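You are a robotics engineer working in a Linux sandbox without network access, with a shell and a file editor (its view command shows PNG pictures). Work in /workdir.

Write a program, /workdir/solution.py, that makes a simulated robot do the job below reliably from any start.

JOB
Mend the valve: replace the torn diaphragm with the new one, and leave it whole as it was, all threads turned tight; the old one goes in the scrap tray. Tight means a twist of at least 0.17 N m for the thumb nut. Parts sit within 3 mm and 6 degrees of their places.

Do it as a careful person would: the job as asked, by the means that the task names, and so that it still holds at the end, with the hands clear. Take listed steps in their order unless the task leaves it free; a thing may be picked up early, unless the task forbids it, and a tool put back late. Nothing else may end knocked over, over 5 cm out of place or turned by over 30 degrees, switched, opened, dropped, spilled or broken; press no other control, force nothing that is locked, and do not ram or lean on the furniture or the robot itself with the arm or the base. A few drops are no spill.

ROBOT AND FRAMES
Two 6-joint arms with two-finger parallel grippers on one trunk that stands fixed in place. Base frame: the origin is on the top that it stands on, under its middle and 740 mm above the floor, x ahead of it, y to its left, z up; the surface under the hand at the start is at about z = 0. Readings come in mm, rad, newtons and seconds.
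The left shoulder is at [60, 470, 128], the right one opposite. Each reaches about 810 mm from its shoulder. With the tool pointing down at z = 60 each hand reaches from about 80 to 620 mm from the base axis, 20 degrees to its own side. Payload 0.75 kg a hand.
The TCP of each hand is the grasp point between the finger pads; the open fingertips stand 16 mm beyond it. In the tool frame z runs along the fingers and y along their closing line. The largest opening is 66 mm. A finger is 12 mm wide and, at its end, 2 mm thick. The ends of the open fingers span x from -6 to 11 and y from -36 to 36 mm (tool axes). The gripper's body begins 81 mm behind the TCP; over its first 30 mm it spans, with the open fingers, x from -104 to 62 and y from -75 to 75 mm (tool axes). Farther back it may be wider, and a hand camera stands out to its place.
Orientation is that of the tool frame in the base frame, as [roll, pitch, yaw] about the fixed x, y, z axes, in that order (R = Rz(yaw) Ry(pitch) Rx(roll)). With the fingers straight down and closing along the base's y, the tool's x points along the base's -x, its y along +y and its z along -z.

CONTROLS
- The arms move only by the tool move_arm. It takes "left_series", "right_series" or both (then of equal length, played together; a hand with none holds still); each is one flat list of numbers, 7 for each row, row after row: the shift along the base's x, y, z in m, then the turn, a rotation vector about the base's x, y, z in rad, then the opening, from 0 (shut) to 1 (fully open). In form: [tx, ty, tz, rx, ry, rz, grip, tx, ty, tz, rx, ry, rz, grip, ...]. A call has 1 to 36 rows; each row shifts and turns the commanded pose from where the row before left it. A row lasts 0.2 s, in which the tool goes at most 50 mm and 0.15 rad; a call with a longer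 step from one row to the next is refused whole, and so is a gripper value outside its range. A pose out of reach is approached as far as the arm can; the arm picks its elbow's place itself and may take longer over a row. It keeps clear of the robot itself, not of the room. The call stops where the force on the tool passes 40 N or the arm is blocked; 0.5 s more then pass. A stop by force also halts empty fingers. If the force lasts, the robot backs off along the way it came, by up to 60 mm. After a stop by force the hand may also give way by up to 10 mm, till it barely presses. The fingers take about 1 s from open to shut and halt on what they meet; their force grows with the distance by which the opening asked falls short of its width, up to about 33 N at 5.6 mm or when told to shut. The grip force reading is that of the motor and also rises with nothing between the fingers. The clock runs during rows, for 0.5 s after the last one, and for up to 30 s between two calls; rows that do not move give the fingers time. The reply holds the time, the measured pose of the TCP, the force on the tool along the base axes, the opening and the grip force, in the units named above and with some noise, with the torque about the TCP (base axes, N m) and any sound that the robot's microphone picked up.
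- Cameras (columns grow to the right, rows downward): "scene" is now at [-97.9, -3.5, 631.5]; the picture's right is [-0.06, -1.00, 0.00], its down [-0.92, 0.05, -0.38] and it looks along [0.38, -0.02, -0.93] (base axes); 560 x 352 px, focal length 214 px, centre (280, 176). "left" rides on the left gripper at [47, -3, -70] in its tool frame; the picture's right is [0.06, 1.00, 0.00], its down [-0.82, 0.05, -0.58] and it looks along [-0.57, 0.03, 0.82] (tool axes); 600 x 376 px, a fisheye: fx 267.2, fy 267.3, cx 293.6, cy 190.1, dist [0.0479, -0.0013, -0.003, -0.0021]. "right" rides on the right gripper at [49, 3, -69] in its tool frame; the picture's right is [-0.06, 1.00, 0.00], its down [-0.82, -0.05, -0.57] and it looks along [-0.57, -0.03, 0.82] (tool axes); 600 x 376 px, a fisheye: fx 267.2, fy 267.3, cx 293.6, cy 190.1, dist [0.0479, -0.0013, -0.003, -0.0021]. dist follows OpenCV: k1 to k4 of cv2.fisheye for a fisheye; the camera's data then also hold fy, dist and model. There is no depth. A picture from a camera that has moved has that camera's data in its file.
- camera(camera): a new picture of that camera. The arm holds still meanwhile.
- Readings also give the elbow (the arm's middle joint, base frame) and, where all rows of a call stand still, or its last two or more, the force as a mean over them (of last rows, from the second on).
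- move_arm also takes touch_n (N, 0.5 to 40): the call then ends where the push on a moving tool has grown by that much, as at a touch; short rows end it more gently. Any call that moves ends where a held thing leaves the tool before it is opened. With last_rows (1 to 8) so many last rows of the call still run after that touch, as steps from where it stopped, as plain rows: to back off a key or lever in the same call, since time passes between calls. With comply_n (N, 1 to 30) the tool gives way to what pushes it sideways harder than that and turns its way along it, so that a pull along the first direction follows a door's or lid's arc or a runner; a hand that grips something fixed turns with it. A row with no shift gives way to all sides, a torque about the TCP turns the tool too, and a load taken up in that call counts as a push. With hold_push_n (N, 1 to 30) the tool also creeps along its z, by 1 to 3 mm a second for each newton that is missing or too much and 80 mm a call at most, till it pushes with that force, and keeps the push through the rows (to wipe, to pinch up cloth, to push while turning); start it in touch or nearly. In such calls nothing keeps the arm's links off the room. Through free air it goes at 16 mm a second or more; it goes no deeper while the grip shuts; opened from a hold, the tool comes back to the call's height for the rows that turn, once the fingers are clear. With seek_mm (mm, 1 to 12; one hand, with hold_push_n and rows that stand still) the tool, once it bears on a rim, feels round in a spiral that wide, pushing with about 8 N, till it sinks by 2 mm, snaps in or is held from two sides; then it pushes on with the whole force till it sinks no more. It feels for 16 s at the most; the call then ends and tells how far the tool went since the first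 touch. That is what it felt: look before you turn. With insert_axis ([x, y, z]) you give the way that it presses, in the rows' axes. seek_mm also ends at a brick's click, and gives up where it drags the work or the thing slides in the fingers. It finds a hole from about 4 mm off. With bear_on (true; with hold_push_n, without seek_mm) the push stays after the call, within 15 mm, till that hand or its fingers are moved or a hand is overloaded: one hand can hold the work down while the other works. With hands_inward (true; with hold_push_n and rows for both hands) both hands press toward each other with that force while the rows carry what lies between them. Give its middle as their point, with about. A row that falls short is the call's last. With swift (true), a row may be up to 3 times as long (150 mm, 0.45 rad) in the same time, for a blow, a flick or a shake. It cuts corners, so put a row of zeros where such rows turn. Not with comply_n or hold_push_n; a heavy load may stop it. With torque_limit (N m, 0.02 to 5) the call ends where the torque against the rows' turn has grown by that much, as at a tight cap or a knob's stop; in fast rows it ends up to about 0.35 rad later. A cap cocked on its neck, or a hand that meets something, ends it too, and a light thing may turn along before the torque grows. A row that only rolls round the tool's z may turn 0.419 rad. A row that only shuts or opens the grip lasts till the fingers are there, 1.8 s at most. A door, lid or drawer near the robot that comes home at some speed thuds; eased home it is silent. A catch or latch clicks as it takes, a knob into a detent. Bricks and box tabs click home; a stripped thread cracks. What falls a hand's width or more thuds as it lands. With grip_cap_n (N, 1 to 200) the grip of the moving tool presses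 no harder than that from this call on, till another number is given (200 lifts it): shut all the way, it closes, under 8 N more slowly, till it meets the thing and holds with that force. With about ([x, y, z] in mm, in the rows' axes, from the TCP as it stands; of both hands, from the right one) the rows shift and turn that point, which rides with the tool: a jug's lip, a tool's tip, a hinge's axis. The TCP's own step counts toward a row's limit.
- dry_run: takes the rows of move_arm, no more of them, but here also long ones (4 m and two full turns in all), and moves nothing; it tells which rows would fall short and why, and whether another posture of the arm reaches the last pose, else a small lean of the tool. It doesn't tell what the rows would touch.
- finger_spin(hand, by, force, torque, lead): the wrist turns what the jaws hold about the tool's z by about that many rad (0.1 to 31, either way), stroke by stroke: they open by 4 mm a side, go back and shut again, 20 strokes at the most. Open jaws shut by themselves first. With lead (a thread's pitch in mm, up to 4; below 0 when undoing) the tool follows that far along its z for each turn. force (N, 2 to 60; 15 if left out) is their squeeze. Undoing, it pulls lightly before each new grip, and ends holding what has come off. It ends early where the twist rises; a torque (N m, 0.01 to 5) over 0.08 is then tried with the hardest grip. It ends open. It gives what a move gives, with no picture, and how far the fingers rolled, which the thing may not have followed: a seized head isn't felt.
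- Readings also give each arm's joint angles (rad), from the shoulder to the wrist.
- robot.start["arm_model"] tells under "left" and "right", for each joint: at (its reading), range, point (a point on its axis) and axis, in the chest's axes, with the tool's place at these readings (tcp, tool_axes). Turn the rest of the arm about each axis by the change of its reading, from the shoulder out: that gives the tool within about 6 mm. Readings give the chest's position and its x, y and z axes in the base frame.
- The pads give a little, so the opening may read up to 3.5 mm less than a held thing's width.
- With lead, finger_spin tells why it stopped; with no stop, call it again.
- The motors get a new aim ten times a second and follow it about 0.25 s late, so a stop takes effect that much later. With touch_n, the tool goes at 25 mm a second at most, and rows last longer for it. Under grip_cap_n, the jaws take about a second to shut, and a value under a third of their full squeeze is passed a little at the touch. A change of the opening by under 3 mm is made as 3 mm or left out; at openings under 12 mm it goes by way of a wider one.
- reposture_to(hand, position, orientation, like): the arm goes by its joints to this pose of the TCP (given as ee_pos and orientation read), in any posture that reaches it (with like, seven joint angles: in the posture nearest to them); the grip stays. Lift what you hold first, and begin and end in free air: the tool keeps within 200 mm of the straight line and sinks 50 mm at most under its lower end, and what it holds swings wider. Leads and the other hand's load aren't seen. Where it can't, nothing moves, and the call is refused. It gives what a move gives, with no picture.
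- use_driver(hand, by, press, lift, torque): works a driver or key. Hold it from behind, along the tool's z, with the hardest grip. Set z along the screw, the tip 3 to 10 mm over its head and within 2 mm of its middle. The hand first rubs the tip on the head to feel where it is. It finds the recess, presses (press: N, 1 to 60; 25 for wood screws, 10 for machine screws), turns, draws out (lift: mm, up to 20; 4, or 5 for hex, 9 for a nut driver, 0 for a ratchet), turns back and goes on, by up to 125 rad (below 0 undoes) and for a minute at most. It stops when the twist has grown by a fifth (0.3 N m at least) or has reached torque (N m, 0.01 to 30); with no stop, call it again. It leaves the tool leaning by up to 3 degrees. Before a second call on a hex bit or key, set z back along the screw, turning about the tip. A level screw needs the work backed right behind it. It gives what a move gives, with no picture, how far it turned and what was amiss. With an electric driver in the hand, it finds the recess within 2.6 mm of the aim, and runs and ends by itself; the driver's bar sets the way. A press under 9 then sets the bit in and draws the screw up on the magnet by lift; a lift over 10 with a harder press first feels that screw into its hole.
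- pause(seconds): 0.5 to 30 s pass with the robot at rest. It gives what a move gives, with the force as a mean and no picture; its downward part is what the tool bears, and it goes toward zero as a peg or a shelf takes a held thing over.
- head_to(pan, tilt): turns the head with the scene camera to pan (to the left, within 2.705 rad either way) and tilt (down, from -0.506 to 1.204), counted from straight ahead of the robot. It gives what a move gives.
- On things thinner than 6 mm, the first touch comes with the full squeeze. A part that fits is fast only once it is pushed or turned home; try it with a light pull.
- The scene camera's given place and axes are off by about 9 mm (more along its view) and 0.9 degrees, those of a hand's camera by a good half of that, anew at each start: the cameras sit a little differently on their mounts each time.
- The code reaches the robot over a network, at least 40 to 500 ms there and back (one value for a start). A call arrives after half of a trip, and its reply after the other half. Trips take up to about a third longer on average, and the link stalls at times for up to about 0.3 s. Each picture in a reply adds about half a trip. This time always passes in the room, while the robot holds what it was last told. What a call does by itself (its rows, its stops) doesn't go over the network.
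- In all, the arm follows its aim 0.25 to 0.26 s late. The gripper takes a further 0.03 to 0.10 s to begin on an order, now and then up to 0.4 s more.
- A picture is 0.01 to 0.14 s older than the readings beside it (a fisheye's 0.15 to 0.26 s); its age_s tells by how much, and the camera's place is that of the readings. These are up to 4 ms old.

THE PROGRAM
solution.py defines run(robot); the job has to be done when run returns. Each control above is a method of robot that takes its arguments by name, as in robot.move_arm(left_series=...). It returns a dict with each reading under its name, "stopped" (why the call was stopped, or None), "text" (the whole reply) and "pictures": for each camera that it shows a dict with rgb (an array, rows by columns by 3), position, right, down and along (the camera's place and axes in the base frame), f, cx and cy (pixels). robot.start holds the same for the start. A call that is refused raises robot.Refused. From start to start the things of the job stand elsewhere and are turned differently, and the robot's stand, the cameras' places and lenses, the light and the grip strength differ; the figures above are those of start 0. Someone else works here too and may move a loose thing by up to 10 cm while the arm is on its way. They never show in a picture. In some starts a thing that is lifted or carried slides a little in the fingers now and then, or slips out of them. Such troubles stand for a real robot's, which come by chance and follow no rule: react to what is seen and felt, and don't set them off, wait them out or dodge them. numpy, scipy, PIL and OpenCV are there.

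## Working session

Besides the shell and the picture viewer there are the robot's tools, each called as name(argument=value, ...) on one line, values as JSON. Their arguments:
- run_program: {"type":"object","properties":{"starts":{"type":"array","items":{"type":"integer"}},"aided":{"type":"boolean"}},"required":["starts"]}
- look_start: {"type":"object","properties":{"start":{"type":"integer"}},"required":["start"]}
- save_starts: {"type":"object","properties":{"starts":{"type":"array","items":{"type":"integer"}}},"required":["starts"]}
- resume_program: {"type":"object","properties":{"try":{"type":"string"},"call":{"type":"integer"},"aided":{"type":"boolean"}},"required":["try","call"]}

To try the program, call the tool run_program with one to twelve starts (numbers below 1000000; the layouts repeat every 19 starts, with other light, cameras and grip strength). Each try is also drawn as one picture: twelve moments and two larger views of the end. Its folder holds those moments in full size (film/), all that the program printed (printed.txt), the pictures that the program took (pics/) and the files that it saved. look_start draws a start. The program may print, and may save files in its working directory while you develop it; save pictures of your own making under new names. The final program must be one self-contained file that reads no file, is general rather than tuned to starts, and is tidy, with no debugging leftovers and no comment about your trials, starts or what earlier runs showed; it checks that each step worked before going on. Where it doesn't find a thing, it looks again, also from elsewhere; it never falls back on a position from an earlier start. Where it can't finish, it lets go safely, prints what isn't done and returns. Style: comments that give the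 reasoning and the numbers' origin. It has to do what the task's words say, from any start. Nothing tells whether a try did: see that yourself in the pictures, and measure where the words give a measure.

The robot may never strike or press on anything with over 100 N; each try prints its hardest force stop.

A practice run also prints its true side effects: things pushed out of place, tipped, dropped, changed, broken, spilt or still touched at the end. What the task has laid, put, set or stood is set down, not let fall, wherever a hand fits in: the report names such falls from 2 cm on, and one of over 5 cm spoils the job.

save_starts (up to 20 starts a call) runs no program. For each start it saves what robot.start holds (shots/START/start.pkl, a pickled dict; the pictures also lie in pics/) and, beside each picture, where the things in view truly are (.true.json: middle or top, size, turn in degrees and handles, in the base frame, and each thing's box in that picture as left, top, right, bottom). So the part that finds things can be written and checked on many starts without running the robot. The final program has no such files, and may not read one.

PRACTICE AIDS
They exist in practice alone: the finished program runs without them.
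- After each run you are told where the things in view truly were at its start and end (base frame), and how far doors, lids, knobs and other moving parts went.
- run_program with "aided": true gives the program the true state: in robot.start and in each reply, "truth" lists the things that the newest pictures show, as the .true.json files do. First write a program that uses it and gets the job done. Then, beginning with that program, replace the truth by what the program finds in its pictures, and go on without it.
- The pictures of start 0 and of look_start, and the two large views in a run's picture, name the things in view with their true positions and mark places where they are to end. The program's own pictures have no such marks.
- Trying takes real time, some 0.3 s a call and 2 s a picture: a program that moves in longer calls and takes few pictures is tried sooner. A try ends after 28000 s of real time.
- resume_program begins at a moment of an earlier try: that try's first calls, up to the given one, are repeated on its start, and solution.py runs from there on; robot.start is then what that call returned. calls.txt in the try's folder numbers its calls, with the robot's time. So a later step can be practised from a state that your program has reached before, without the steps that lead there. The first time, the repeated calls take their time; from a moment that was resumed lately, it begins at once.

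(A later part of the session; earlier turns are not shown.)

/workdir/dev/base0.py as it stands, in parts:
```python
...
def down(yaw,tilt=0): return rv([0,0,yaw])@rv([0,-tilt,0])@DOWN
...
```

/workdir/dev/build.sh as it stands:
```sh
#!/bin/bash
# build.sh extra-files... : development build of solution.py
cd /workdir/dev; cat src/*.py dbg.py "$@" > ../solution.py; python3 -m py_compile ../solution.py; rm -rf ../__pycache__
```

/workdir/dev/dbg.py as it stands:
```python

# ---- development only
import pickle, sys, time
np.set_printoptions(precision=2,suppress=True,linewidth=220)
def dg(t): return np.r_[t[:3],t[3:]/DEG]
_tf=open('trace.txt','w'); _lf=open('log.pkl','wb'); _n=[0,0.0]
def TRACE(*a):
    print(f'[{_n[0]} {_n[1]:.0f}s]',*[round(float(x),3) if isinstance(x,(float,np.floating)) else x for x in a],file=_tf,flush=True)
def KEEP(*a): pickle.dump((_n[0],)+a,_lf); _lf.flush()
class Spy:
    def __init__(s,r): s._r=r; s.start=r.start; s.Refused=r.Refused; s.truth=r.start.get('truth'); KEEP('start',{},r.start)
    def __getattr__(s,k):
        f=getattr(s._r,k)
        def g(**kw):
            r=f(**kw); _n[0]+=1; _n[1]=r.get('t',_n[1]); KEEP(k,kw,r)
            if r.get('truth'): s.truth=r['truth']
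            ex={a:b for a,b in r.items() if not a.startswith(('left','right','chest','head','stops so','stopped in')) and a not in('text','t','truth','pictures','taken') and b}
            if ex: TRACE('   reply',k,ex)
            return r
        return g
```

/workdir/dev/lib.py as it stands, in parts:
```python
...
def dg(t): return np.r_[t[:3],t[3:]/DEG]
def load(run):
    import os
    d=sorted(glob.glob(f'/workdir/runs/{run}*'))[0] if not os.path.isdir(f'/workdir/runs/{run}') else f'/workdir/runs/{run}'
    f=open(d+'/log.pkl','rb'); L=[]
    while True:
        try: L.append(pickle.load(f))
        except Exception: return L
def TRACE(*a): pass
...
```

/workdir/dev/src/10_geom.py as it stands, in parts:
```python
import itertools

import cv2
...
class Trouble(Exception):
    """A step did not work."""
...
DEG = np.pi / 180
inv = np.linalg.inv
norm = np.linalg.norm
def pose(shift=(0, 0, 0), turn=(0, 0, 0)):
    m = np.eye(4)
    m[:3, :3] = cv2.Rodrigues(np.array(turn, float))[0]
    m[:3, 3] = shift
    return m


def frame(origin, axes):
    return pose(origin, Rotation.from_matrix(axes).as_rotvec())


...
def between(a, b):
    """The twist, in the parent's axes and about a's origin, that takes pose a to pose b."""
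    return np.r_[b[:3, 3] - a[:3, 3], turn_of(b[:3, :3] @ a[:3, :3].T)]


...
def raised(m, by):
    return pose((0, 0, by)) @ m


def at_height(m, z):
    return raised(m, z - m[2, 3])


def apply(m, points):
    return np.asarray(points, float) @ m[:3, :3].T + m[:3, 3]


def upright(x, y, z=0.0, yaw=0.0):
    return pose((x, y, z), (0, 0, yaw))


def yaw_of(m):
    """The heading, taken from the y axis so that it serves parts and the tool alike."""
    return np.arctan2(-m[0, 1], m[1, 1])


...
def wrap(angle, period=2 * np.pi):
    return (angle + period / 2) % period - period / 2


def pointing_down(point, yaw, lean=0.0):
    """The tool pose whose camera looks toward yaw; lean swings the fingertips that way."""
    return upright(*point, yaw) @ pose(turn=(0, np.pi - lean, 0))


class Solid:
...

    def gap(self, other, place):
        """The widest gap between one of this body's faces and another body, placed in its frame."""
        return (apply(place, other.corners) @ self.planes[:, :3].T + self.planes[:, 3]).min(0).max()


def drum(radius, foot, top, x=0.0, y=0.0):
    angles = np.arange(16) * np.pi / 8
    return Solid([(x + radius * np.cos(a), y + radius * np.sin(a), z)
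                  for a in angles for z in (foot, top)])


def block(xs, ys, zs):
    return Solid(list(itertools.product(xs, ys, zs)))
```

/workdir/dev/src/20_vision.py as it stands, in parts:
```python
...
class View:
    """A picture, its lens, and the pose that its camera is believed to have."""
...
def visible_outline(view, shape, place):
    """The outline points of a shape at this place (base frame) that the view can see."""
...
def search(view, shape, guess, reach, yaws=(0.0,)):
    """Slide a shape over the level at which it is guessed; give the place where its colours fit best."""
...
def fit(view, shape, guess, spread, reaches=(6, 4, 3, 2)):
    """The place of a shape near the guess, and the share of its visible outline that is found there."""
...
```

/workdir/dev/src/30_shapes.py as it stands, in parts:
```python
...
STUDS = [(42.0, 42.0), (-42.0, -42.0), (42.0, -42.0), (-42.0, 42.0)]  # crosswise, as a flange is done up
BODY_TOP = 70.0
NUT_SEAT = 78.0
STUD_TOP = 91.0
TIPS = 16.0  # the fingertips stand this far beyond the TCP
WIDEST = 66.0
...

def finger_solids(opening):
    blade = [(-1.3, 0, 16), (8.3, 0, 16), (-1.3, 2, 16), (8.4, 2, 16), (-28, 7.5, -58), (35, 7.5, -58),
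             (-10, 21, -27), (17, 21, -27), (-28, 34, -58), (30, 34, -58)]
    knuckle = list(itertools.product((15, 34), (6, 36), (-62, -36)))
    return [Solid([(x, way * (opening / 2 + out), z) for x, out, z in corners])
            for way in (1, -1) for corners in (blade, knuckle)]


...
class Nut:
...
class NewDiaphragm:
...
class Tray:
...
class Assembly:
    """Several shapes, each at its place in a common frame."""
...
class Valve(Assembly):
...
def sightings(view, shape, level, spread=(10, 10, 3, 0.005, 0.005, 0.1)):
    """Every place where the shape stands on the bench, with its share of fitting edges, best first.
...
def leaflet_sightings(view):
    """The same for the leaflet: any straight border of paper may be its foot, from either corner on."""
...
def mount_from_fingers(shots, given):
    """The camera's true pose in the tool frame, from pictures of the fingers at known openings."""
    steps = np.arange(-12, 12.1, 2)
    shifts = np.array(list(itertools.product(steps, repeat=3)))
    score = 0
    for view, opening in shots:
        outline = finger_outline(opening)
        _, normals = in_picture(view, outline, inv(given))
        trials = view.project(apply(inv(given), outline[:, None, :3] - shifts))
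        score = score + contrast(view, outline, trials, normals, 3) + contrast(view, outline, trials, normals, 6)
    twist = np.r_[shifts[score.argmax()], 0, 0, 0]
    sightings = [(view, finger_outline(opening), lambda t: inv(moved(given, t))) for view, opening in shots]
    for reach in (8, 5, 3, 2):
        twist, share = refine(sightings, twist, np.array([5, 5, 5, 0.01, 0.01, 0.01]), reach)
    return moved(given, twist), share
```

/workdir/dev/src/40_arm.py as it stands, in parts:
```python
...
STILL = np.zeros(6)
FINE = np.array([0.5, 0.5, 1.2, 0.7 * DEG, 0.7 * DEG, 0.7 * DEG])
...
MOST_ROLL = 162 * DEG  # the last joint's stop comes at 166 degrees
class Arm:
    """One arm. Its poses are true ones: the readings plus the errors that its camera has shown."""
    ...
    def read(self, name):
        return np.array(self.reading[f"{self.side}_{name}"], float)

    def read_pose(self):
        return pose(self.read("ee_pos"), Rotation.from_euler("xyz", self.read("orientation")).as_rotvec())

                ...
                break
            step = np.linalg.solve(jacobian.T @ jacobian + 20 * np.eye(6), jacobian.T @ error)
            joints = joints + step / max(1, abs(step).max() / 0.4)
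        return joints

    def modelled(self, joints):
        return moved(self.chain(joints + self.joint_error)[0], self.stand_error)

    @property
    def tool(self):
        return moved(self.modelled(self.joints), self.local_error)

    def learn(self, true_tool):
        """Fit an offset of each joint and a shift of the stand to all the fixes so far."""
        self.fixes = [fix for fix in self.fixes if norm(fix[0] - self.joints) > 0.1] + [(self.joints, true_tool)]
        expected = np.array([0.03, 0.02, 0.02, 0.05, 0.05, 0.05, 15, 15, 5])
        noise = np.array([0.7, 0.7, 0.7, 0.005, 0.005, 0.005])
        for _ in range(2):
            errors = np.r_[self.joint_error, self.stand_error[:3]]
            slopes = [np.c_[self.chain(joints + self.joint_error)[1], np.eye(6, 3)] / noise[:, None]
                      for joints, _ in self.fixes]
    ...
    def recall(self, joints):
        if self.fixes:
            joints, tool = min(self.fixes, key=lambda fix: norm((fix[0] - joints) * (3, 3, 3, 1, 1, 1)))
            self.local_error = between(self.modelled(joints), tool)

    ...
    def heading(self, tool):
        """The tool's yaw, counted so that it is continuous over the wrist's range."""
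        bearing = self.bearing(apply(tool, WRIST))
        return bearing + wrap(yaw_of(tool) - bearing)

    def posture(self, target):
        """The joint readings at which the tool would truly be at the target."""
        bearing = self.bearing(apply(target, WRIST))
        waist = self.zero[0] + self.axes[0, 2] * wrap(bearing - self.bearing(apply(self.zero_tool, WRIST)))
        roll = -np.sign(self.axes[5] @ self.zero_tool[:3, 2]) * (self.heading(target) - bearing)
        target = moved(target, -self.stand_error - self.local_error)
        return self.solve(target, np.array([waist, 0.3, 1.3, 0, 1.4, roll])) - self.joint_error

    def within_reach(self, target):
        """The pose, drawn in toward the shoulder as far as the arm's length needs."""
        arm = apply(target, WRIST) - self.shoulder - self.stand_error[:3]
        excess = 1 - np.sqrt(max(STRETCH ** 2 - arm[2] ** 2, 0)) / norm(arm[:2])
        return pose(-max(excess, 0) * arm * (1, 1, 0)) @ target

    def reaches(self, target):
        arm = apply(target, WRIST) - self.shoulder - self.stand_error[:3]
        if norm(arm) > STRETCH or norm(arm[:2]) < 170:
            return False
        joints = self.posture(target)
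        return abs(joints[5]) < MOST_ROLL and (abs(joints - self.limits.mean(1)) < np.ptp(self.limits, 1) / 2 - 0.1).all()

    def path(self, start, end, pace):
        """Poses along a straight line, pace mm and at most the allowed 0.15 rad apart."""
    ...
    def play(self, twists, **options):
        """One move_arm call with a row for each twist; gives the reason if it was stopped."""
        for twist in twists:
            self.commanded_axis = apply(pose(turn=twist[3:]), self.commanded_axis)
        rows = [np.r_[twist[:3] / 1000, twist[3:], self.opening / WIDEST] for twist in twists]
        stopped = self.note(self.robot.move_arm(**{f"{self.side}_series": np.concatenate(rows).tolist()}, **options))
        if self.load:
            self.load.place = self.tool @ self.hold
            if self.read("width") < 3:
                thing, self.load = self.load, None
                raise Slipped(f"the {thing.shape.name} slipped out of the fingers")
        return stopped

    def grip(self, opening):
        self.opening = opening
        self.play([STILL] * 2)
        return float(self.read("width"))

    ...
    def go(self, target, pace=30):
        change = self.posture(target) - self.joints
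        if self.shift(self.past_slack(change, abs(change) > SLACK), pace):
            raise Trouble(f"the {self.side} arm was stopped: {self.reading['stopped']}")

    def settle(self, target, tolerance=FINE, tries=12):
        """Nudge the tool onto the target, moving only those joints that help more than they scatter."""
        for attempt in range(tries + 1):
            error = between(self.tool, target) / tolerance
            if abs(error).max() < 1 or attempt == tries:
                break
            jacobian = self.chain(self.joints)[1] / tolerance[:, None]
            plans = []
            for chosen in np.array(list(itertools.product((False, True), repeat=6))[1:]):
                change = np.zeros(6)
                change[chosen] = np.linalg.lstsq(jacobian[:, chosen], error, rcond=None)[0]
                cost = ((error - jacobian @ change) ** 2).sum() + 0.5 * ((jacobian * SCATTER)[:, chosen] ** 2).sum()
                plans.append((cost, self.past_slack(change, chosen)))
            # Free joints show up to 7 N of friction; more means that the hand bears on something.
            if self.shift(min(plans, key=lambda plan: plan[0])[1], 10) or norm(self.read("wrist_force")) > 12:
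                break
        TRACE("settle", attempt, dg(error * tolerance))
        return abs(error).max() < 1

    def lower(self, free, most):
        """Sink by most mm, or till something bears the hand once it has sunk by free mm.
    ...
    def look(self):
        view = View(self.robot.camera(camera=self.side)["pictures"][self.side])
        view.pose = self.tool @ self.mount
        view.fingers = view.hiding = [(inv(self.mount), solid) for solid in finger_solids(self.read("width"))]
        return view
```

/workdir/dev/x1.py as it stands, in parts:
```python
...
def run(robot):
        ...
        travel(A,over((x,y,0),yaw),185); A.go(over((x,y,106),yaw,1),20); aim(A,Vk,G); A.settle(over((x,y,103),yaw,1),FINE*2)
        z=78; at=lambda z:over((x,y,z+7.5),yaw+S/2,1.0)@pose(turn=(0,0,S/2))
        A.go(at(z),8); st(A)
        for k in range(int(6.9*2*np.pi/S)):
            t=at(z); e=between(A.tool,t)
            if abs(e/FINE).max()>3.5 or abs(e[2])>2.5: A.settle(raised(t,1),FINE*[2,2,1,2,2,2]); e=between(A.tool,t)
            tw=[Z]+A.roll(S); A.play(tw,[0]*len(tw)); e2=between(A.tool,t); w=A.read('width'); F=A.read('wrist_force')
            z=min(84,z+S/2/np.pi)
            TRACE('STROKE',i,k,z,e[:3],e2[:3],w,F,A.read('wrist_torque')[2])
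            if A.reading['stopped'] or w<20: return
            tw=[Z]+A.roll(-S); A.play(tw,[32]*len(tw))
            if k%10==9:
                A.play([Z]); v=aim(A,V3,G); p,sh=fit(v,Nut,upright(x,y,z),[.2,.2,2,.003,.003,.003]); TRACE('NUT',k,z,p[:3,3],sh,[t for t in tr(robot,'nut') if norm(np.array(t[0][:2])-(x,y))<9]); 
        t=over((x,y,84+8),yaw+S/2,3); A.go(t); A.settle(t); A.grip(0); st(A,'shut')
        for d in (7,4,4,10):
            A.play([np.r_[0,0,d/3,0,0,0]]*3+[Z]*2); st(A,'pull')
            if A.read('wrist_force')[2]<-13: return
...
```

```bash
cd /workdir/dev; sed -i 's/MOST_ROLL = 162 \* DEG  # the last joint.s stop comes at 166 degrees/MOST_ROLL = 170 * DEG  # the last joint'"'"'s stop comes at 175 degrees/; s/return abs(joints\[5\]) < MOST_ROLL and (abs(joints - self.limits.mean(1)) < np.ptp(self.limits, 1) \/ 2 - 0.1).all()/return (abs(joints - self.limits.mean(1)) < np.ptp(self.limits, 1) \/ 2 - 0.2).all()/' src/40_arm.py
cat > src/50_bench.py <<'EOF'
# ------------------------------------------------------------------- bench

# The hand behind the fingers, in the tool frame: rail, housing, camera and wrist.
HAND = [block((-30, 30), (-75, 75), (-111, -81)), block((-104, 62), (-40, 40), (-150, -90)),
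        block((25, 90), (-25, 25), (-120, -55)), block((-35, 35), (-35, 35), (-235, -111))]
TOP = block((-1000, 1000), (-1000, 1000), (-100, 0))
PAD = 3.0  # the middle of the pads lies this far along the tool's x
ON_BENCH = (6, 6, 2, 0.01, 0.01, 0.1)  # how far a standing thing may be from where it is expected
ROUND = np.arange(0, 360, 15) * DEG


class Thing:
    def __init__(self, shape, place, fitted=False):
        self.shape, self.place = shape, place
        self.fitted = fitted  # it sits in the valve, and so helps to tell where the valve is
        self.seat = place


def in_fingers(shape, lean=0.0):
    """Where a standing part is in the tool frame when it is gripped as planned."""
    return inv(pointing_down((0, 0, shape.grip_height), 0, lean) @ pose((-PAD, 0, -TIPS)))


def same_way(place, like, period):
    """The place, turned by whole periods to the heading nearest to that of another."""
    turn = yaw_of(like) - yaw_of(place)
    return place @ upright(0, 0, 0, turn - wrap(turn, period) if period else turn)


class Bench:
    """What stands where, and how to see it and get to it. The valve as first seen fixes the frame."""

    def __init__(self, robot):
        self.robot = robot
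        self.arms = [Arm(robot, "left"), Arm(robot, "right")]
        self.things = [Thing(Stand, np.eye(4))]
        self.body = None
        self.working = None  # the arm that is away from its rest

    def add(self, shape, place, fitted=False):
        self.things.append(Thing(shape, place, fitted))
        return self.things[-1]

    def overview(self):
        return View(self.robot.camera(camera="scene")["pictures"]["scene"])

    def overviews(self):
        """Pictures of the bench from the head: straight ahead first, then from elsewhere."""
        for pan, tilt in ((0, 1.1), (0.6, 1.0), (-0.6, 1.0), (0, 0.8), (0, 1.2)):
            self.robot.head_to(pan=pan, tilt=tilt)
            yield self.overview()

    def veil(self, view, sought):
        """Tell the view what may stand in front of the sought things."""
        back = inv(view.pose)
        view.hiding = view.fingers + [(back @ thing.place, solid) for thing in self.things
                                      if thing not in sought for solid in thing.shape.solids]
        return view

    def look(self, arm):
        """A hand camera picture. If it shows enough of the valve, the arm learns from it where it is."""
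        fitted = [thing for thing in self.things if thing.fitted]
        view, here = self.veil(arm.look(), fitted), self.body.place
        valve = Assembly([(thing.shape, inv(here) @ thing.place) for thing in fitted])
        count = len(visible_outline(view, valve, here))
        if count > 100 and norm(view.pose[:3, 3] - here[:3, 3]) < 380:
            spread = (4, 4, 4, 0.02, 0.02, 0.02)
            place, share = max((fit(view, valve, guess, spread) for guess in (here, search(view, valve, here, 12))),
                               key=lambda sighting: sighting[1])
            TRACE("aim", arm.side, dg(between(arm.tool, here @ inv(place) @ arm.tool)), share, count)
            if share > 0.55:
                arm.learn(here @ inv(place) @ arm.tool)
                view.pose = arm.tool @ arm.mount
        if arm.load:
            self.check_hold(arm, view)
        KEEP("view", view.pose, arm.mount, float(arm.read("width")), [(t.shape.__name__, t.place) for t in self.things])
        return view

    def check_hold(self, arm, view):
        """Measure how the load sits in the fingers: they centre it sideways, but it may slide or pivot."""
        outside, view.pose, view.hiding = view.pose, arm.mount, view.fingers
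        shape = arm.load.shape
        hold, share = fit(view, shape, arm.hold, (2, 1, 2, 0.02, 0.03, 0.02))
        TRACE("hold", shape.name, dg(between(arm.hold, hold)), share, hold[:3, 3])
        if share > 0.4:
            arm.hold = hold
        view.pose, arm.load.place = outside, arm.tool @ arm.hold

    def measure(self, view, thing):
        """Renew a thing's place from a picture, if it still stands about where it was."""
        shape = thing.shape
        self.veil(view, [thing])
        yaws = np.arange(-12, 13, 4) * DEG if shape.period else (0.0,)
        place, share = max((fit(view, shape, guess, ON_BENCH)
                            for guess in (thing.place, search(view, shape, thing.place, 20, yaws))),
                           key=lambda sighting: sighting[1])
        TRACE("measure", shape.name, dg(between(thing.place, place)), share, place[:3, 3])
        if share > 0.5:
            thing.place = upright(*place[:3, 3], yaw_of(place))
        return share > 0.5

    def gaps(self, arm, tool, opening, ignored=()):
        """The gaps between the hand with its load at this pose and everything near it."""
        own = [(tool, solid) for solid in HAND + finger_solids(round(opening))]
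        if arm.load:
            own += [(tool @ arm.hold, solid) for solid in arm.load.shape.solids if arm.load not in ignored]
        others = [(np.eye(4), TOP)] + [(thing.place, solid) for thing in self.things for solid in thing.shape.solids
                                       if thing is not arm.load and thing not in ignored]
        corners = np.vstack([apply(place, solid.corners) for place, solid in own])
        gaps = [100.0]
        for there, other in others:
            back = inv(there)
            if other.gap(apply(back, corners)) < 40:
                gaps += [max(other.gap(apply(back @ place, solid.corners)),
                             solid.gap(apply(inv(place) @ there, other.corners))) for place, solid in own]
        return np.array(gaps)

    def best_tool(self, arm, thing, place, hold, turns=ROUND, rise=35):
        """Of the tool poses that hold the thing at this place, turned any of these ways, the roomiest.

        Gives its cost too, which is infinite if none will do.
        """
        best, least = None, np.inf
        for turn in turns:
            tool = place @ upright(0, 0, 0, turn) @ inv(hold)
            cost = 20 * abs(arm.heading(tool) - arm.bearing(tool[:3, 3]))
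            if cost < least and arm.reaches(raised(tool, rise)):
                gaps = self.gaps(arm, tool, thing.shape.width + 14, [thing])
                cost += (np.maximum(25 - gaps, 0) ** 2).sum() + 20 * (np.maximum(6 - gaps, 0) ** 2).sum()
                if gaps.min() > 1 and cost < least:
                    best, least = tool, cost
        return best, least

    def travel(self, arm, target):
        """Up, across and down, at the lowest height at which the hand and its load clear everything."""
        if self.working not in (None, arm):
            self.rest(self.working)
        self.working = arm
        arm.recall(arm.posture(target))
        here = arm.tool
        lowest = max(here[2, 3], target[2, 3])
        if norm((target - here)[:2, 3]) > 30:  # over anything low that may have been moved into the way
            lowest = max(lowest, 45 + (arm.hold[2, 3] if arm.load else TIPS))
        for height in np.arange(lowest, 450, 10):
            start, end = (arm.within_reach(at_height(tool, height)) for tool in (here, target))
            if all(self.gaps(arm, tool, arm.opening).min() > 14 for tool in arm.path(start, end, 25)):
                break
        else:
            raise Trouble("there is no clear way for the hand")
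        TRACE("travel", arm.side, target[:3, 3], yaw_of(target) / DEG, "height", height)
        if height > here[2, 3] + 3:
            arm.go(start, 20)
        arm.go(end)
        if height > target[2, 3] + 30:
            arm.go(arm.within_reach(raised(target, 20)))
        if height > target[2, 3] + 3:
            arm.go(target, 15)

    def rest(self, arm):
        self.travel(arm, pointing_down((arm.shoulder[0] + 220, arm.shoulder[1], 330), 0))
        self.working = None

    def free_spot(self, arm, thing, turns=ROUND):
        """The nearest place on bare bench where the load can wait, with room around it for the fingers."""
        view, step = self.overview(), 5
        grid = np.stack(np.meshgrid(np.arange(-100, 560, step), np.arange(-500, 500, step), 0), -1)[:, :, 0]
        pixels = view.pixels(grid)
        bare = cv2.remap(view.bare.astype(np.uint8), pixels.astype(np.float32), None, cv2.INTER_NEAREST)
        for other in self.things:
            for solid in other.shape.solids if other is not thing else ():
                cells = (apply(other.place, solid.corners) - grid[0, 0])[:, :2] / step
                cv2.fillConvexPoly(bare, cv2.convexHull(cells.round().astype(np.int32)), 0)
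        room = (cv2.distanceTransform(bare, cv2.DIST_L2, 5) * step - thing.shape.radius)[::4, ::4]
        for margin, most_cost in ((42, 1200), (25, 2000), (10, np.inf)):
            spots = sorted(grid[::4, ::4][room > margin],
                           key=lambda p: norm(p - thing.place[:3, 3]) + 0.2 * norm(p - arm.shoulder))
            for x, y, _ in spots[:60]:
                place = upright(x, y, 0, yaw_of(thing.place))
                if self.best_tool(arm, thing, place, arm.hold, turns, 100)[1] < most_cost:
                    return place
        raise Trouble(f"there is no room for the {thing.shape.name} on the bench")


EOF
python3 - <<'EOF'
s=open('/workdir/dev/src/10_geom.py').read()
a=s.index('    def gap(self'); b=s.index('def drum')
s=s[:a]+'''    def gap(self, corners):
        """The widest gap between one of the faces and a body with these corners; negative if there is none."""
        return (corners @ self.planes[:, :3].T + self.planes[:, 3]).min(0).max()


'''+s[b:]
s=s.replace("import itertools\n","import functools\nimport itertools\n")
open('/workdir/dev/src/10_geom.py','w').write(s)
s=open('/workdir/dev/src/30_shapes.py').read()
s=s.replace("def finger_solids(opening):","@functools.lru_cache(maxsize=None)\ndef finger_solids(opening):")
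open('/workdir/dev/src/30_shapes.py','w').write(s)
s=open('/workdir/dev/src/40_arm.py').read()
s=s.replace('finger_solids(self.read("width"))','finger_solids(round(self.width))').replace('self.read("width") < 3','self.width < 3').replace('float(self.read("width"))','self.width')
s=s.replace('''    def read_pose(self):''','''    @property
    def width(self):
        return float(self.read("width"))

    def read_pose(self):''')
open('/workdir/dev/src/40_arm.py','w').write(s)
EOF
cat > src/60_job.py <<'EOF'
# --------------------------------------------------------------------- job

RECESS = 6.0  # its depth, which is the diaphragm's thickness
THREAD = 6.0  # a nut rises by this much, 1 mm a turn, and then rests loose on the stud's plain end
STROKE = 44 * DEG  # to either side; farther round, a finger would meet the solenoid


class Job(Bench):
    def survey(self):
        """Get the arms out of the picture and find the valve, the leaflet, the tray and the new diaphragm."""
        for arm in self.arms:
            arm.go(arm.within_reach(at_height(arm.tool, 340)))  # well over the leaflet, which is 265 mm high
            self.rest(arm)
        valve = leaflet = None
        for view in self.overviews():
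            valve = valve or [place for place, share in sightings(view, Valve(), NUT_SEAT)[:1] if share > 0.55]
            leaflet = leaflet or [place for place, share in leaflet_sightings(view)[:1] if share > 0.6]
            if valve and leaflet:
                break
        if not valve:
            raise Trouble("the valve is nowhere to be seen")
        for place in leaflet:
            self.add(Leaflet, at_height(place, 0))
        place = upright(*valve[0][:2, 3], 0, yaw_of(valve[0]))
        TRACE("valve", place[:3, 3], yaw_of(place) / DEG, "leaflet", [(p @ pose((96.5, 0, 0)))[:3, 3] for p in leaflet])
        self.body = self.add(Body, place, True)
        self.bonnet = self.add(Bonnet, raised(place, BODY_TOP), True)
        self.nuts = [self.add(Nut, place @ upright(x, y, NUT_SEAT), True) for x, y in STUDS]
        self.spring = self.add(Spring, raised(place, BODY_TOP))
        self.torn = self.add(TornDiaphragm, raised(place, BODY_TOP - RECESS))
        self.new, self.tray = self.add(NewDiaphragm, self.torn.seat), self.add(Tray, place)
        self.spot(view, self.new)
        self.spot(view, self.tray)
        self.arm, self.helper = sorted(self.arms, key=lambda arm: norm(arm.shoulder - place[:3, 3]))
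        for arm in (self.helper, self.arm):
            self.calibrate(arm)

    def calibrate(self, arm):
        """Find how the hand camera sits, from the fingers, and then the arm's errors, from the valve."""
        best = 0.0
        for yaw in np.array([-70, 70, 0]) * DEG * np.sign(arm.shoulder[1]):
            self.travel(arm, pointing_down((arm.shoulder[0] + 220, arm.shoulder[1], 200), yaw, -0.3))
            shots = [(width, arm.look()) for width in map(arm.grip, (20, 50))]
            mount, share = mount_from_fingers(shots, arm.given_mount)
            TRACE("mount", arm.side, dg(between(arm.given_mount, mount)), share)
            if share > best:
                arm.mount, best = mount, share
            if best > 0.9:
                break
        here = self.body.place
        bearing = arm.bearing(here[:3, 3])
        arm.opening = WIDEST
        for yaw in bearing + np.array([0, 60, -60]) * DEG:
            eye = at_height(here, 200)[:3, 3] - 60 * np.array([np.cos(yaw), np.sin(yaw), 0])
            self.travel(arm, arm.within_reach(pointing_down(eye, yaw)))
            if arm.fixes:
                self.look(arm)
                continue
            for place, share in sightings(arm.look(), Valve(), NUT_SEAT, (10, 10, 10, 0.06, 0.06, 0.06))[:1]:
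                TRACE("first", share, dg(between(here, same_way(place, here, Valve.period))))
                if share > 0.55:
                    arm.learn(here @ inv(same_way(place, here, Valve.period)) @ arm.tool)
        TRACE("calibrated", arm.joint_error / DEG, arm.stand_error[:3], dg(arm.local_error))
        if not arm.fixes:
            raise Trouble(f"the {arm.side} hand's camera does not show the valve")

    def spot(self, view, thing):
        """Look for a loose thing anywhere in the picture; of several alike, it is the one not accounted for."""
        shape = thing.shape
        others = [other.place for other in self.things if other.shape is shape and other is not thing]
        for place, share in sightings(self.veil(view, [thing]), shape, 8):
            if share > 0.7 and all(norm((place - other)[:2, 3]) > 20 for other in others):
                thing.place = same_way(upright(*place[:2, 3], 0, yaw_of(place)), thing.place, shape.period)
                TRACE("spot", shape.name, place[:3, 3], share)
                return True
        return False

    def find(self, arm, view, thing):
        """Look for a thing that is not where it was: in this picture, then from the head, then around."""
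        if self.spot(view, thing) or self.spot(self.overview(), thing):
            return
        self.rest(arm)
        if not any(self.spot(view, thing) for view in self.overviews()):
            raise Trouble(f"the {thing.shape.name} is nowhere to be seen")

    def reach_for(self, arm, thing, lean=0.0, turns=ROUND):
        """Bring the open fingers over a thing, looking again on arrival; give the pose that grips it."""
        shape, hold = thing.shape, in_fingers(thing.shape, lean)
        above = shape.height - shape.grip_height + 15
        arm.opening = shape.width + 14
        for _ in range(5):
            expected = thing.place
            tool, _ = self.best_tool(arm, thing, expected, hold, turns)
            if tool is None:
                raise Trouble(f"the {thing.shape.name} is out of the {arm.side} hand's reach")
            self.travel(arm, raised(tool, above))
            view = self.look(arm)
            if not (thing.fitted or self.measure(view, thing)):
                self.find(arm, view, thing)
            elif norm((thing.place - expected)[:3, 3]) < 8:
                return pose((thing.place - expected)[:3, 3]) @ tool
        raise Trouble(f"the {thing.shape.name} is not where it was seen")

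    def close_on(self, arm, thing, tool):
        """Go down around a thing and shut the fingers; tell whether they hold it."""
        arm.settle(at_height(tool, arm.tool[2, 3]), 3 * FINE)
        arm.go(raised(tool, 1), 8)
        arm.settle(tool, 1.5 * FINE)
        hold = inv(arm.tool) @ thing.place
        if abs(arm.grip(0) - thing.shape.width) < 3:
            arm.load, arm.hold, thing.fitted = thing, pose((0, -hold[1, 3], 0)) @ hold, False
        TRACE("closed", thing.shape.name, arm.width, arm.read("wrist_force"), dg(between(arm.tool, tool)))
        return arm.load is thing

    def let_go(self, arm, by=30):
        thing, arm.load = arm.load, None
        arm.grip(min(arm.width + 12, WIDEST))
        arm.go(raised(arm.tool, by), 10)
        return thing

    def take(self, arm, thing, lean=0.0):
        for _ in range(4):
            if self.close_on(arm, thing, self.reach_for(arm, thing, lean)):
                arm.go(raised(arm.tool, 35), 5)
                return self.look(arm)
            arm.grip(thing.shape.width + 14)
            self.let_go(arm)
        raise Trouble(f"the fingers do not get hold of the {thing.shape.name}")

    def bring(self, arm, place, above, turns=ROUND):
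        """Carry the load over a place and look again; give that place, turned the way the load will stand."""
        tool, _ = self.best_tool(arm, arm.load, place, arm.hold, turns, above)
        if tool is None:
            raise Trouble(f"the {arm.side} hand cannot bring the {arm.load.shape.name} to its place")
        place = tool @ arm.hold
        self.travel(arm, raised(tool, above))
        return place, self.look(arm)

    def set_down(self, arm, place):
        arm.settle(raised(place, 8) @ inv(arm.hold), 3 * FINE)
        height = arm.load.place[2, 3] - place[2, 3]
        arm.lower(height - 4, height + 5)
        thing = self.let_go(arm, arm.load.shape.height - arm.load.shape.grip_height + 25)
        thing.place = upright(*thing.place[:2, 3], place[2, 3], yaw_of(thing.place))
        return self.measure(self.look(arm), thing)

    def park(self, arm):
        turns = (0.0,) if arm.load.shape.period else ROUND
        place, _ = self.bring(arm, self.free_spot(arm, arm.load, turns), 20, turns)
        self.set_down(arm, place)

    def mate(self, arm, seat, depth):
        """Lower the load onto its seat, which it enters depth mm higher up, and let go of it there."""
        thing = arm.load
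        seat, _ = self.bring(arm, seat, depth + 15, (0.0,) if thing.shape.period else ROUND)
        # The fits have about 1 mm of play. Should it catch on the rim, try around in a widening spiral.
        for attempt in range(14):
            aside = 0.5 * np.sqrt(attempt) * np.array([np.cos(2.4 * attempt), np.sin(2.4 * attempt), 0])
            ready = pose(aside) @ raised(seat, depth + 3)
            arm.settle(raised(ready, 2) @ inv(arm.hold), 2 * FINE)
            self.look(arm)
            arm.settle(ready @ inv(arm.hold), FINE * (0.7, 0.7, 1, 1, 1, 1))
            height = thing.place[2, 3] - seat[2, 3] - depth
            arm.lower(height - 1.5, height + 3.5)
            self.look(arm)
            TRACE("MOUTH", thing.shape.name, attempt, dg(between(seat, thing.place)), TRUE(thing))
            if thing.place[2, 3] < seat[2, 3] + depth - 2:
                if depth > 10:
                    arm.go(raised(seat, 5) @ inv(arm.hold), 3)
                height = thing.place[2, 3] - seat[2, 3]
                arm.lower(height - 1.5, height + 2)
                self.look(arm)
                TRACE("SEAT", dg(between(seat, thing.place)), arm.read("wrist_force"), TRUE(thing))
                if thing.place[2, 3] < seat[2, 3] + 2:
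                    break
            arm.go(raised(ready, 4) @ inv(arm.hold), 5)
        else:
            raise Trouble(f"the {thing.shape.name} does not go into its place")
        self.let_go(arm, thing.shape.height - thing.shape.grip_height + 20)
        thing.place = seat
        self.measure(self.look(arm), thing)
        thing.fitted = True

    def strokes(self, nut):
        """The headings between which the hand can turn this nut."""
        inward = self.body.place[:3, 3] - nut.seat[:3, 3]
        middle = np.arctan2(inward[1], inward[0])
        roll = wrap(middle - self.arm.bearing(nut.seat[:3, 3] - self.arm.stand_error[:3])) + self.arm.joint_error[5]
        return middle + max(-STROKE, -MOST_ROLL - roll), middle + min(STROKE, MOST_ROLL - roll)

    def on_nut(self, nut, yaw):
        """The tool pose on a nut; its axis is set so that the nut is amid the pads in mid stroke."""
        middle = np.mean(self.strokes(nut))
        return upright(*nut.place[:3, 3], middle) @ inv(in_fingers(Nut)) @ pose(turn=(0, 0, middle - yaw))

    def straddle(self, nut, yaw):
        arm, tool = self.arm, self.on_nut(nut, yaw)
        arm.opening = Nut.width + 9
        self.travel(arm, raised(tool, 25))
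        self.look(arm)
        arm.settle(raised(tool, 16), 2 * FINE)
        arm.go(raised(tool, 1), 8)
        nut.fitted = False

    def gauge(self, nut):
        """How far up its stud the nut is seen to be."""
        self.arm.play([STILL])
        view = self.veil(self.look(self.arm), [nut, self.body])
        place, share = fit(view, Nut, nut.place, (0.2, 0.2, 2, 0.003, 0.003, 0.003))
        TRACE("gauge", nut.place[2, 3], place[2, 3], share, TRUE(nut))
        if share < 0.5:
            raise Trouble("a nut is not on its stud")
        nut.place = at_height(nut.seat, place[2, 3])
        return place[2, 3] - NUT_SEAT

    def stroke(self, nut, start, angle, step=0.41, **options):
        """Grip the nut, turn it, open and turn back; tell whether the turn was stopped."""
        arm, tool = self.arm, self.on_nut(nut, start)
        if (abs(between(arm.tool, tool)) > FINE * (3.5, 3.5, 2, 3, 3, 4)).any():
            arm.settle(tool, FINE * (2, 2, 1.2, 2, 2, 2))
        arm.opening = 0
        stopped = arm.play([STILL] + arm.roll(angle, step), **options)
        turned = wrap(yaw_of(arm.tool) - start)
        TRACE(" stroke", nut.place[2, 3], turned / DEG, between(arm.tool, tool)[:3], arm.width, arm.read("wrist_force"), arm.read("wrist_torque")[2])
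        nut.place = at_height(nut.seat, np.clip(nut.place[2, 3] + turned / (2 * np.pi), NUT_SEAT, NUT_SEAT + THREAD))
        arm.opening = Nut.width + 8
        arm.play([STILL] + arm.roll(-turned if stopped else -angle))
        return stopped

    def unscrew(self, nut):
        arm, (start, end) = self.arm, self.strokes(nut)
        self.straddle(nut, start)
        for _ in range(12):
            risen = self.gauge(nut)
            for _ in range(int(np.clip(THREAD - risen, 0.5, 2) * 2 * np.pi / (end - start)) + 1):
                self.stroke(nut, start, end - start)
            if risen < THREAD - 0.3:
                continue
            tool = self.on_nut(nut, (start + end) / 2)
            arm.go(tool)
            if self.close_on(arm, nut, tool):
                # A nut that still hangs on its thread holds the hand back by 2 N for each mm.
                for _ in range(4):
                    arm.play([np.r_[0, 0, 2, 0, 0, 0]] * 2 + [STILL])
                    if arm.read("wrist_force")[2] < -13:
                        break
                else:
                    arm.go(raised(tool, 25), 5)
                    return self.look(arm)
                arm.go(tool, 5)
            arm.load = None
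            arm.grip(Nut.width + 8)
        raise Trouble("a nut does not come off")

    def carrier(self, thing, place):
        """The arm, and the least lean of its hand, with which a thing can be both taken and put down."""
        for lean in np.arange(0, 41, 8) * DEG:
            plans = [(sum(self.best_tool(arm, thing, end, in_fingers(thing.shape, way * lean), rise=55)[1]
                          for end in (thing.place, place)) + 300 * (arm is self.helper), arm, way * lean)
                     for arm in self.arms for way in ((1, -1) if lean else (1,))]
            cost, arm, lean = min(plans, key=lambda plan: plan[0])
            TRACE("carrier", [(round(p[0], 0), p[1].side, round(p[2] / DEG)) for p in plans])
            if cost < np.inf:
                return arm, lean
        raise Trouble(f"neither hand reaches both the {thing.shape.name} and its place")

    def remove_nuts(self):
        for nut in self.nuts:
            self.unscrew(nut)
            self.park(self.arm)

    def remove_bonnet(self):
        self.take(self.arm, self.bonnet)
        self.body.shape = OpenBody
        self.park(self.arm)

    def remove_spring(self):
        self.take(self.arm, self.spring)
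        self.park(self.arm)

    def scrap_torn(self):
        self.spot(self.overview(), self.tray)
        arm, lean = self.carrier(self.torn, raised(self.tray.place, Tray.floor))
        self.take(arm, self.torn, lean)
        place, view = self.bring(arm, raised(self.tray.place, Tray.floor), 40)
        self.measure(view, self.tray)
        self.set_down(arm, upright(*raised(self.tray.place, Tray.floor)[:3, 3], yaw_of(place)))

    def fit_new(self):
        self.spot(self.overview(), self.new)
        arm, lean = self.carrier(self.new, self.new.seat)
        self.take(arm, self.new, lean)
        self.mate(arm, self.new.seat, RECESS)

    def fit_spring(self):
        self.take(self.arm, self.spring)
        self.mate(self.arm, at_height(self.new.place, BODY_TOP), NewDiaphragm.height - RECESS)

    def fit_bonnet(self):
        self.take(self.arm, self.bonnet)
        self.mate(self.arm, self.bonnet.seat, STUD_TOP - BODY_TOP)
        self.body.shape = Body

    def steps(self):
        return [self.survey, self.remove_nuts, self.remove_bonnet, self.remove_spring, self.scrap_torn,
                self.fit_new, self.fit_spring, self.fit_bonnet]
EOF
python3 - <<'EOF'
s=open('/workdir/dev/src/30_shapes.py').read()
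s=s.replace("for view, opening in shots","for opening, view in shots")
open('/workdir/dev/src/30_shapes.py','w').write(s)
EOF
cat >> dbg.py <<'EOF'
_J=[None]
def TRUE(thing):
    job=_J[0]; T=job.robot.truth or []; off=job.__dict__.get('offset',np.zeros(3)); c=apply(thing.place,(0,0,thing.shape.height/2))+off
    T=[t for t in T if thing.shape.name in t['name'] and 'centre' in t]
    if not T: return ''
    t=min(T,key=lambda t:norm(t['centre']-c)); return f"TRUE {t['centre']} yaw {t['yaw']} tilt {t['tilt']} mine {c.round(1)}"
def freeze(job):
    ids={id(t):('T',i) for i,t in enumerate(job.things)}; ids.update({id(a):('A',i) for i,a in enumerate(job.arms)})
    def enc(v):
        if id(v) in ids: return ('@ref',)+ids[id(v)]
        if isinstance(v,type): return ('@cls',v.__name__)
        if isinstance(v,list): return [enc(x) for x in v]
        return v
    d=lambda o:{k:enc(v) for k,v in o.__dict__.items() if k not in('robot','reading')}
    return dict(job=d(job),arms=[d(a) for a in job.arms],things=[d(t) for t in job.things])
def thaw(job,S):
    things=[Thing(None,None) for _ in S['things']]; arms=job.arms
    def dec(v):
        if isinstance(v,tuple) and len(v) and isinstance(v[0],str) and v[0]=='@ref': return (things if v[1]=='T' else arms)[v[2]]
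        if isinstance(v,tuple) and len(v) and isinstance(v[0],str) and v[0]=='@cls': return globals()[v[1]]
        if isinstance(v,list): return [dec(x) for x in v]
        return v
    for o,d in zip([job]+arms+things,[S['job']]+S['arms']+S['things']): o.__dict__.update({k:dec(v) for k,v in d.items()})
RESUME=None
def devrun(robot,steps):
    robot=Spy(robot); job=_J[0]=Job(robot); first=0
    if RESUME:
        import base64,zlib
        first,_n[0],S=pickle.loads(zlib.decompress(base64.b64decode(RESUME))); thaw(job,S)
    for k,step in enumerate(steps(job)):
        if k<first: continue
        KEEP('state',k,freeze(job)); TRACE('=== STEP',k,step.__name__,'cpu',time.process_time())
        step()
        if k==0 and robot.start.get('truth'):
            b=[t for t in robot.start['truth'] if 'bonnet' in t['name']][0]; job.offset=(b['centre']-job.body.place[:3,3])*(1,1,0); TRACE('offset',job.offset,[(t['name'],t['centre']) for t in robot.start['truth'] if 'centre' in t and 'nut' not in t['name']])
    KEEP('state',k+1,freeze(job)); TRACE('=== END')
EOF
cat > resume.py <<'EOF'
# resume.py run step -> writes res.py, prints the call number
from lib import *
import base64,zlib
L=load(sys.argv[1]); e=[e for e in L if e[1]=='state' and e[2]==int(sys.argv[2])][0]
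open('/workdir/dev/res.py','w').write('RESUME=%r\n'%base64.b64encode(zlib.compress(pickle.dumps((e[2],e[0],e[3])))).decode()); print('call',e[0])
EOF
cat > x2.py <<'EOF'
def run(robot): devrun(robot,lambda job:job.steps()[:1])
EOF
./build.sh x2.py; cat >> lib.py <<'EOF'
def KEEP(*a): pass
def TRUE(*a): return ''
EOF
```

```text
(no output)
```

run_program(starts=[0,3,4,6,8,14,15,13], aided=true)

```text
start 0: the program ran to its end; ended at 60 s after 36 calls; force stops 0; side effects: none; picture: runs/012_start0/film.png
truly, at the start (base frame, mm): new diaphragm middle [143.0, 216.0, 12.0], turned 10.0 degrees; valve bonnet middle [260.0, 100.0, 106.0], turned -90.0 degrees; thumb nut middle [218.0, 142.0, 85.0], turned -90.0 degrees; thumb nut middle [302.0, 142.0, 85.0], turned -90.0 degrees; thumb nut middle [218.0, 58.0, 85.0], turned -90.0 degrees; thumb nut middle [302.0, 58.0, 85.0], turned -90.0 degrees; scrap tray top [227.0, -143.0, 4.0], turned -54.0 degrees; leaflet middle [495.0, 97.0, 133.0], turned -92.0 degrees
truly, at the end (base frame, mm): new diaphragm middle [143.0, 216.0, 12.0], turned 10.0 degrees; valve bonnet middle [260.0, 100.0, 106.0], turned -90.0 degrees; thumb nut middle [218.0, 142.0, 85.0], turned -90.0 degrees; thumb nut middle [302.0, 142.0, 85.0], turned -90.0 degrees; thumb nut middle [218.0, 58.0, 85.0], turned -90.0 degrees; thumb nut middle [302.0, 58.0, 85.0], turned -90.0 degrees; scrap tray top [227.0, -143.0, 4.0], turned -54.0 degrees; leaflet middle [495.0, 97.0, 133.0], turned -92.0 degrees; scrap tray middle [227.0, -143.0, 11.0], turned -54.0 degrees

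start 3: the program ran to its end; ended at 74 s after 42 calls; force stops 0; side effects: none; picture: runs/012_start3/film.png
truly, at the start (base frame, mm): new diaphragm middle [313.0, -44.0, 12.0], turned 87.0 degrees; valve bonnet middle [90.0, -150.0, 106.0], turned 90.0 degrees; thumb nut middle [132.0, -192.0, 85.0], turned 90.0 degrees; thumb nut middle [48.0, -192.0, 85.0], turned 90.0 degrees; thumb nut middle [132.0, -108.0, 85.0], turned 90.0 degrees; thumb nut middle [48.0, -108.0, 85.0], turned 90.0 degrees; scrap tray top [120.0, 180.0, 4.0], turned 90.0 degrees
truly, at the end (base frame, mm): new diaphragm middle [313.0, -44.0, 12.0], turned 87.0 degrees; valve bonnet middle [90.0, -150.0, 106.0], turned 90.0 degrees; thumb nut middle [132.0, -192.0, 85.0], turned 90.0 degrees; thumb nut middle [48.0, -192.0, 85.0], turned 90.0 degrees; thumb nut middle [132.0, -108.0, 85.0], turned 90.0 degrees; thumb nut middle [48.0, -108.0, 85.0], turned 90.0 degrees; scrap tray top [120.0, 180.0, 4.0], turned 90.0 degrees; leaflet middle [-184.0, -124.0, 133.0], turned 89.0 degrees; scrap tray middle [120.0, 180.0, 11.0], turned 90.0 degrees

start 4: the program ran to its end; ended at 72 s after 41 calls; force stops 0; side effects: none; picture: runs/012_start4/film.png
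truly, at the start (base frame, mm): new diaphragm middle [257.0, -30.0, 12.0], turned -120.0 degrees; valve bonnet middle [210.0, 150.0, 106.0], turned -90.0 degrees; thumb nut middle [168.0, 192.0, 85.0], turned -90.0 degrees; thumb nut middle [252.0, 192.0, 85.0], turned -90.0 degrees; thumb nut middle [168.0, 108.0, 85.0], turned -90.0 degrees; thumb nut middle [252.0, 108.0, 85.0], turned -90.0 degrees; scrap tray top [180.0, -180.0, 4.0], turned -90.0 degrees; leaflet middle [408.0, 258.0, 133.0], turned -96.0 degrees; scrap tray middle [180.0, -180.0, 11.0], turned -90.0 degrees
truly, at the end (base frame, mm): new diaphragm middle [257.0, -30.0, 12.0], turned -120.0 degrees; valve bonnet middle [210.0, 150.0, 106.0], turned -90.0 degrees; thumb nut middle [168.0, 192.0, 85.0], turned -90.0 degrees; thumb nut middle [252.0, 192.0, 85.0], turned -90.0 degrees; thumb nut middle [168.0, 108.0, 85.0], turned -90.0 degrees; thumb nut middle [252.0, 108.0, 85.0], turned -90.0 degrees; scrap tray top [180.0, -180.0, 4.0], turned -90.0 degrees; leaflet middle [408.0, 258.0, 133.0], turned -96.0 degrees; scrap tray middle [180.0, -180.0, 11.0], turned -90.0 degrees

start 6: the program ran to its end; ended at 68 s after 37 calls; force stops 0; side effects: none; picture: runs/012_start6/film.png
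truly, at the start (base frame, mm): new diaphragm middle [114.0, 117.0, 12.0], turned -58.0 degrees; valve bonnet middle [310.0, 150.0, 106.0], turned -90.0 degrees; thumb nut middle [268.0, 192.0, 85.0], turned -90.0 degrees; thumb nut middle [352.0, 192.0, 85.0], turned -90.0 degrees; thumb nut middle [268.0, 108.0, 85.0], turned -90.0 degrees; thumb nut middle [352.0, 108.0, 85.0], turned -90.0 degrees; scrap tray top [324.0, -69.0, 4.0], turned -133.0 degrees; leaflet middle [547.0, 110.0, 133.0], turned -92.0 degrees
truly, at the end (base frame, mm): new diaphragm middle [114.0, 117.0, 12.0], turned -58.0 degrees; valve bonnet middle [310.0, 150.0, 106.0], turned -90.0 degrees; thumb nut middle [268.0, 192.0, 85.0], turned -90.0 degrees; thumb nut middle [352.0, 192.0, 85.0], turned -90.0 degrees; thumb nut middle [268.0, 108.0, 85.0], turned -90.0 degrees; thumb nut middle [352.0, 108.0, 85.0], turned -90.0 degrees; scrap tray top [324.0, -69.0, 4.0], turned -133.0 degrees; leaflet middle [547.0, 110.0, 133.0], turned -92.0 degrees; scrap tray middle [324.0, -69.0, 11.0], turned -133.0 degrees

start 8: the program ran to its end; ended at 75 s after 38 calls; force stops 0; side effects: none; picture: runs/012_start8/film.png
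truly, at the start (base frame, mm): new diaphragm middle [147.0, -33.0, 12.0], turned -53.0 degrees; valve bonnet middle [210.0, 150.0, 106.0], turned -90.0 degrees; thumb nut middle [168.0, 192.0, 85.0], turned -90.0 degrees; thumb nut middle [252.0, 192.0, 85.0], turned -90.0 degrees; thumb nut middle [168.0, 108.0, 85.0], turned -90.0 degrees; thumb nut middle [252.0, 108.0, 85.0], turned -90.0 degrees; scrap tray top [180.0, -180.0, 4.0], turned -90.0 degrees; leaflet middle [478.0, 152.0, 133.0], turned -96.0 degrees; scrap tray middle [180.0, -180.0, 11.0], turned -90.0 degrees
truly, at the end (base frame, mm): new diaphragm middle [147.0, -33.0, 12.0], turned -53.0 degrees; valve bonnet middle [210.0, 150.0, 106.0], turned -90.0 degrees; thumb nut middle [168.0, 192.0, 85.0], turned -90.0 degrees; thumb nut middle [252.0, 192.0, 85.0], turned -90.0 degrees; thumb nut middle [168.0, 108.0, 85.0], turned -90.0 degrees; thumb nut middle [252.0, 108.0, 85.0], turned -90.0 degrees; scrap tray top [180.0, -180.0, 4.0], turned -90.0 degrees; leaflet middle [478.0, 152.0, 133.0], turned -96.0 degrees; scrap tray middle [180.0, -180.0, 11.0], turned -90.0 degrees

start 14: the program ran to its end; ended at 78 s after 45 calls; force stops 0; side effects: none; picture: runs/012_start14/film.png
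truly, at the start (base frame, mm): new diaphragm middle [243.0, -24.0, 12.0], turned -25.0 degrees; valve bonnet middle [160.0, 150.0, 106.0], turned -90.0 degrees; thumb nut middle [118.0, 192.0, 85.0], turned -90.0 degrees; thumb nut middle [202.0, 192.0, 85.0], turned -90.0 degrees; thumb nut middle [118.0, 108.0, 85.0], turned -90.0 degrees; thumb nut middle [202.0, 108.0, 85.0], turned -90.0 degrees; scrap tray top [130.0, -180.0, 4.0], turned -90.0 degrees; leaflet middle [363.0, 319.0, 133.0], turned -100.0 degrees
truly, at the end (base frame, mm): new diaphragm middle [243.0, -24.0, 12.0], turned -25.0 degrees; valve bonnet middle [160.0, 150.0, 106.0], turned -90.0 degrees; thumb nut middle [118.0, 192.0, 85.0], turned -90.0 degrees; thumb nut middle [202.0, 192.0, 85.0], turned -90.0 degrees; thumb nut middle [118.0, 108.0, 85.0], turned -90.0 degrees; thumb nut middle [202.0, 108.0, 85.0], turned -90.0 degrees; scrap tray top [130.0, -180.0, 4.0], turned -90.0 degrees; leaflet middle [363.0, 319.0, 133.0], turned -100.0 degrees; scrap tray middle [130.0, -180.0, 11.0], turned -90.0 degrees

start 15: the program ran to its end; ended at 70 s after 38 calls; force stops 0; side effects: none; picture: runs/012_start15/film.png
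truly, at the start (base frame, mm): new diaphragm middle [366.0, 129.0, 12.0], turned 38.0 degrees; valve bonnet middle [260.0, 100.0, 106.0], turned -90.0 degrees; thumb nut middle [218.0, 142.0, 85.0], turned -90.0 degrees; thumb nut middle [302.0, 142.0, 85.0], turned -90.0 degrees; thumb nut middle [218.0, 58.0, 85.0], turned -90.0 degrees; thumb nut middle [302.0, 58.0, 85.0], turned -90.0 degrees; scrap tray top [220.0, -136.0, 4.0], turned 79.0 degrees; scrap tray middle [220.0, -136.0, 11.0], turned 79.0 degrees; leaflet middle [540.0, 164.0, 133.0], turned -86.0 degrees
truly, at the end (base frame, mm): new diaphragm middle [366.0, 129.0, 12.0], turned 38.0 degrees; valve bonnet middle [260.0, 100.0, 106.0], turned -90.0 degrees; thumb nut middle [218.0, 142.0, 85.0], turned -90.0 degrees; thumb nut middle [302.0, 142.0, 85.0], turned -90.0 degrees; thumb nut middle [218.0, 58.0, 85.0], turned -90.0 degrees; thumb nut middle [302.0, 58.0, 85.0], turned -90.0 degrees; scrap tray top [220.0, -136.0, 4.0], turned 79.0 degrees; leaflet middle [540.0, 164.0, 133.0], turned -86.0 degrees; scrap tray middle [220.0, -136.0, 11.0], turned 79.0 degrees

start 13: the program ran to its end; ended at 67 s after 37 calls; force stops 0; side effects: none; picture: runs/012_start13/film.png
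truly, at the start (base frame, mm): new diaphragm middle [271.0, -164.0, 12.0], turned 29.0 degrees; valve bonnet middle [160.0, 100.0, 106.0], turned -90.0 degrees; thumb nut middle [118.0, 142.0, 85.0], turned -90.0 degrees; thumb nut middle [202.0, 142.0, 85.0], turned -90.0 degrees; thumb nut middle [118.0, 58.0, 85.0], turned -90.0 degrees; thumb nut middle [202.0, 58.0, 85.0], turned -90.0 degrees; scrap tray top [108.0, -133.0, 4.0], turned 15.0 degrees; leaflet middle [383.0, 248.0, 133.0], turned -96.0 degrees; scrap tray middle [108.0, -133.0, 11.0], turned 15.0 degrees
truly, at the end (base frame, mm): new diaphragm middle [271.0, -164.0, 12.0], turned 29.0 degrees; valve bonnet middle [160.0, 100.0, 106.0], turned -90.0 degrees; thumb nut middle [118.0, 142.0, 85.0], turned -90.0 degrees; thumb nut middle [202.0, 142.0, 85.0], turned -90.0 degrees; thumb nut middle [118.0, 58.0, 85.0], turned -90.0 degrees; thumb nut middle [202.0, 58.0, 85.0], turned -90.0 degrees; scrap tray top [108.0, -133.0, 4.0], turned 15.0 degrees; leaflet middle [383.0, 248.0, 133.0], turned -96.0 degrees; scrap tray middle [108.0, -133.0, 11.0], turned 15.0 degrees
```

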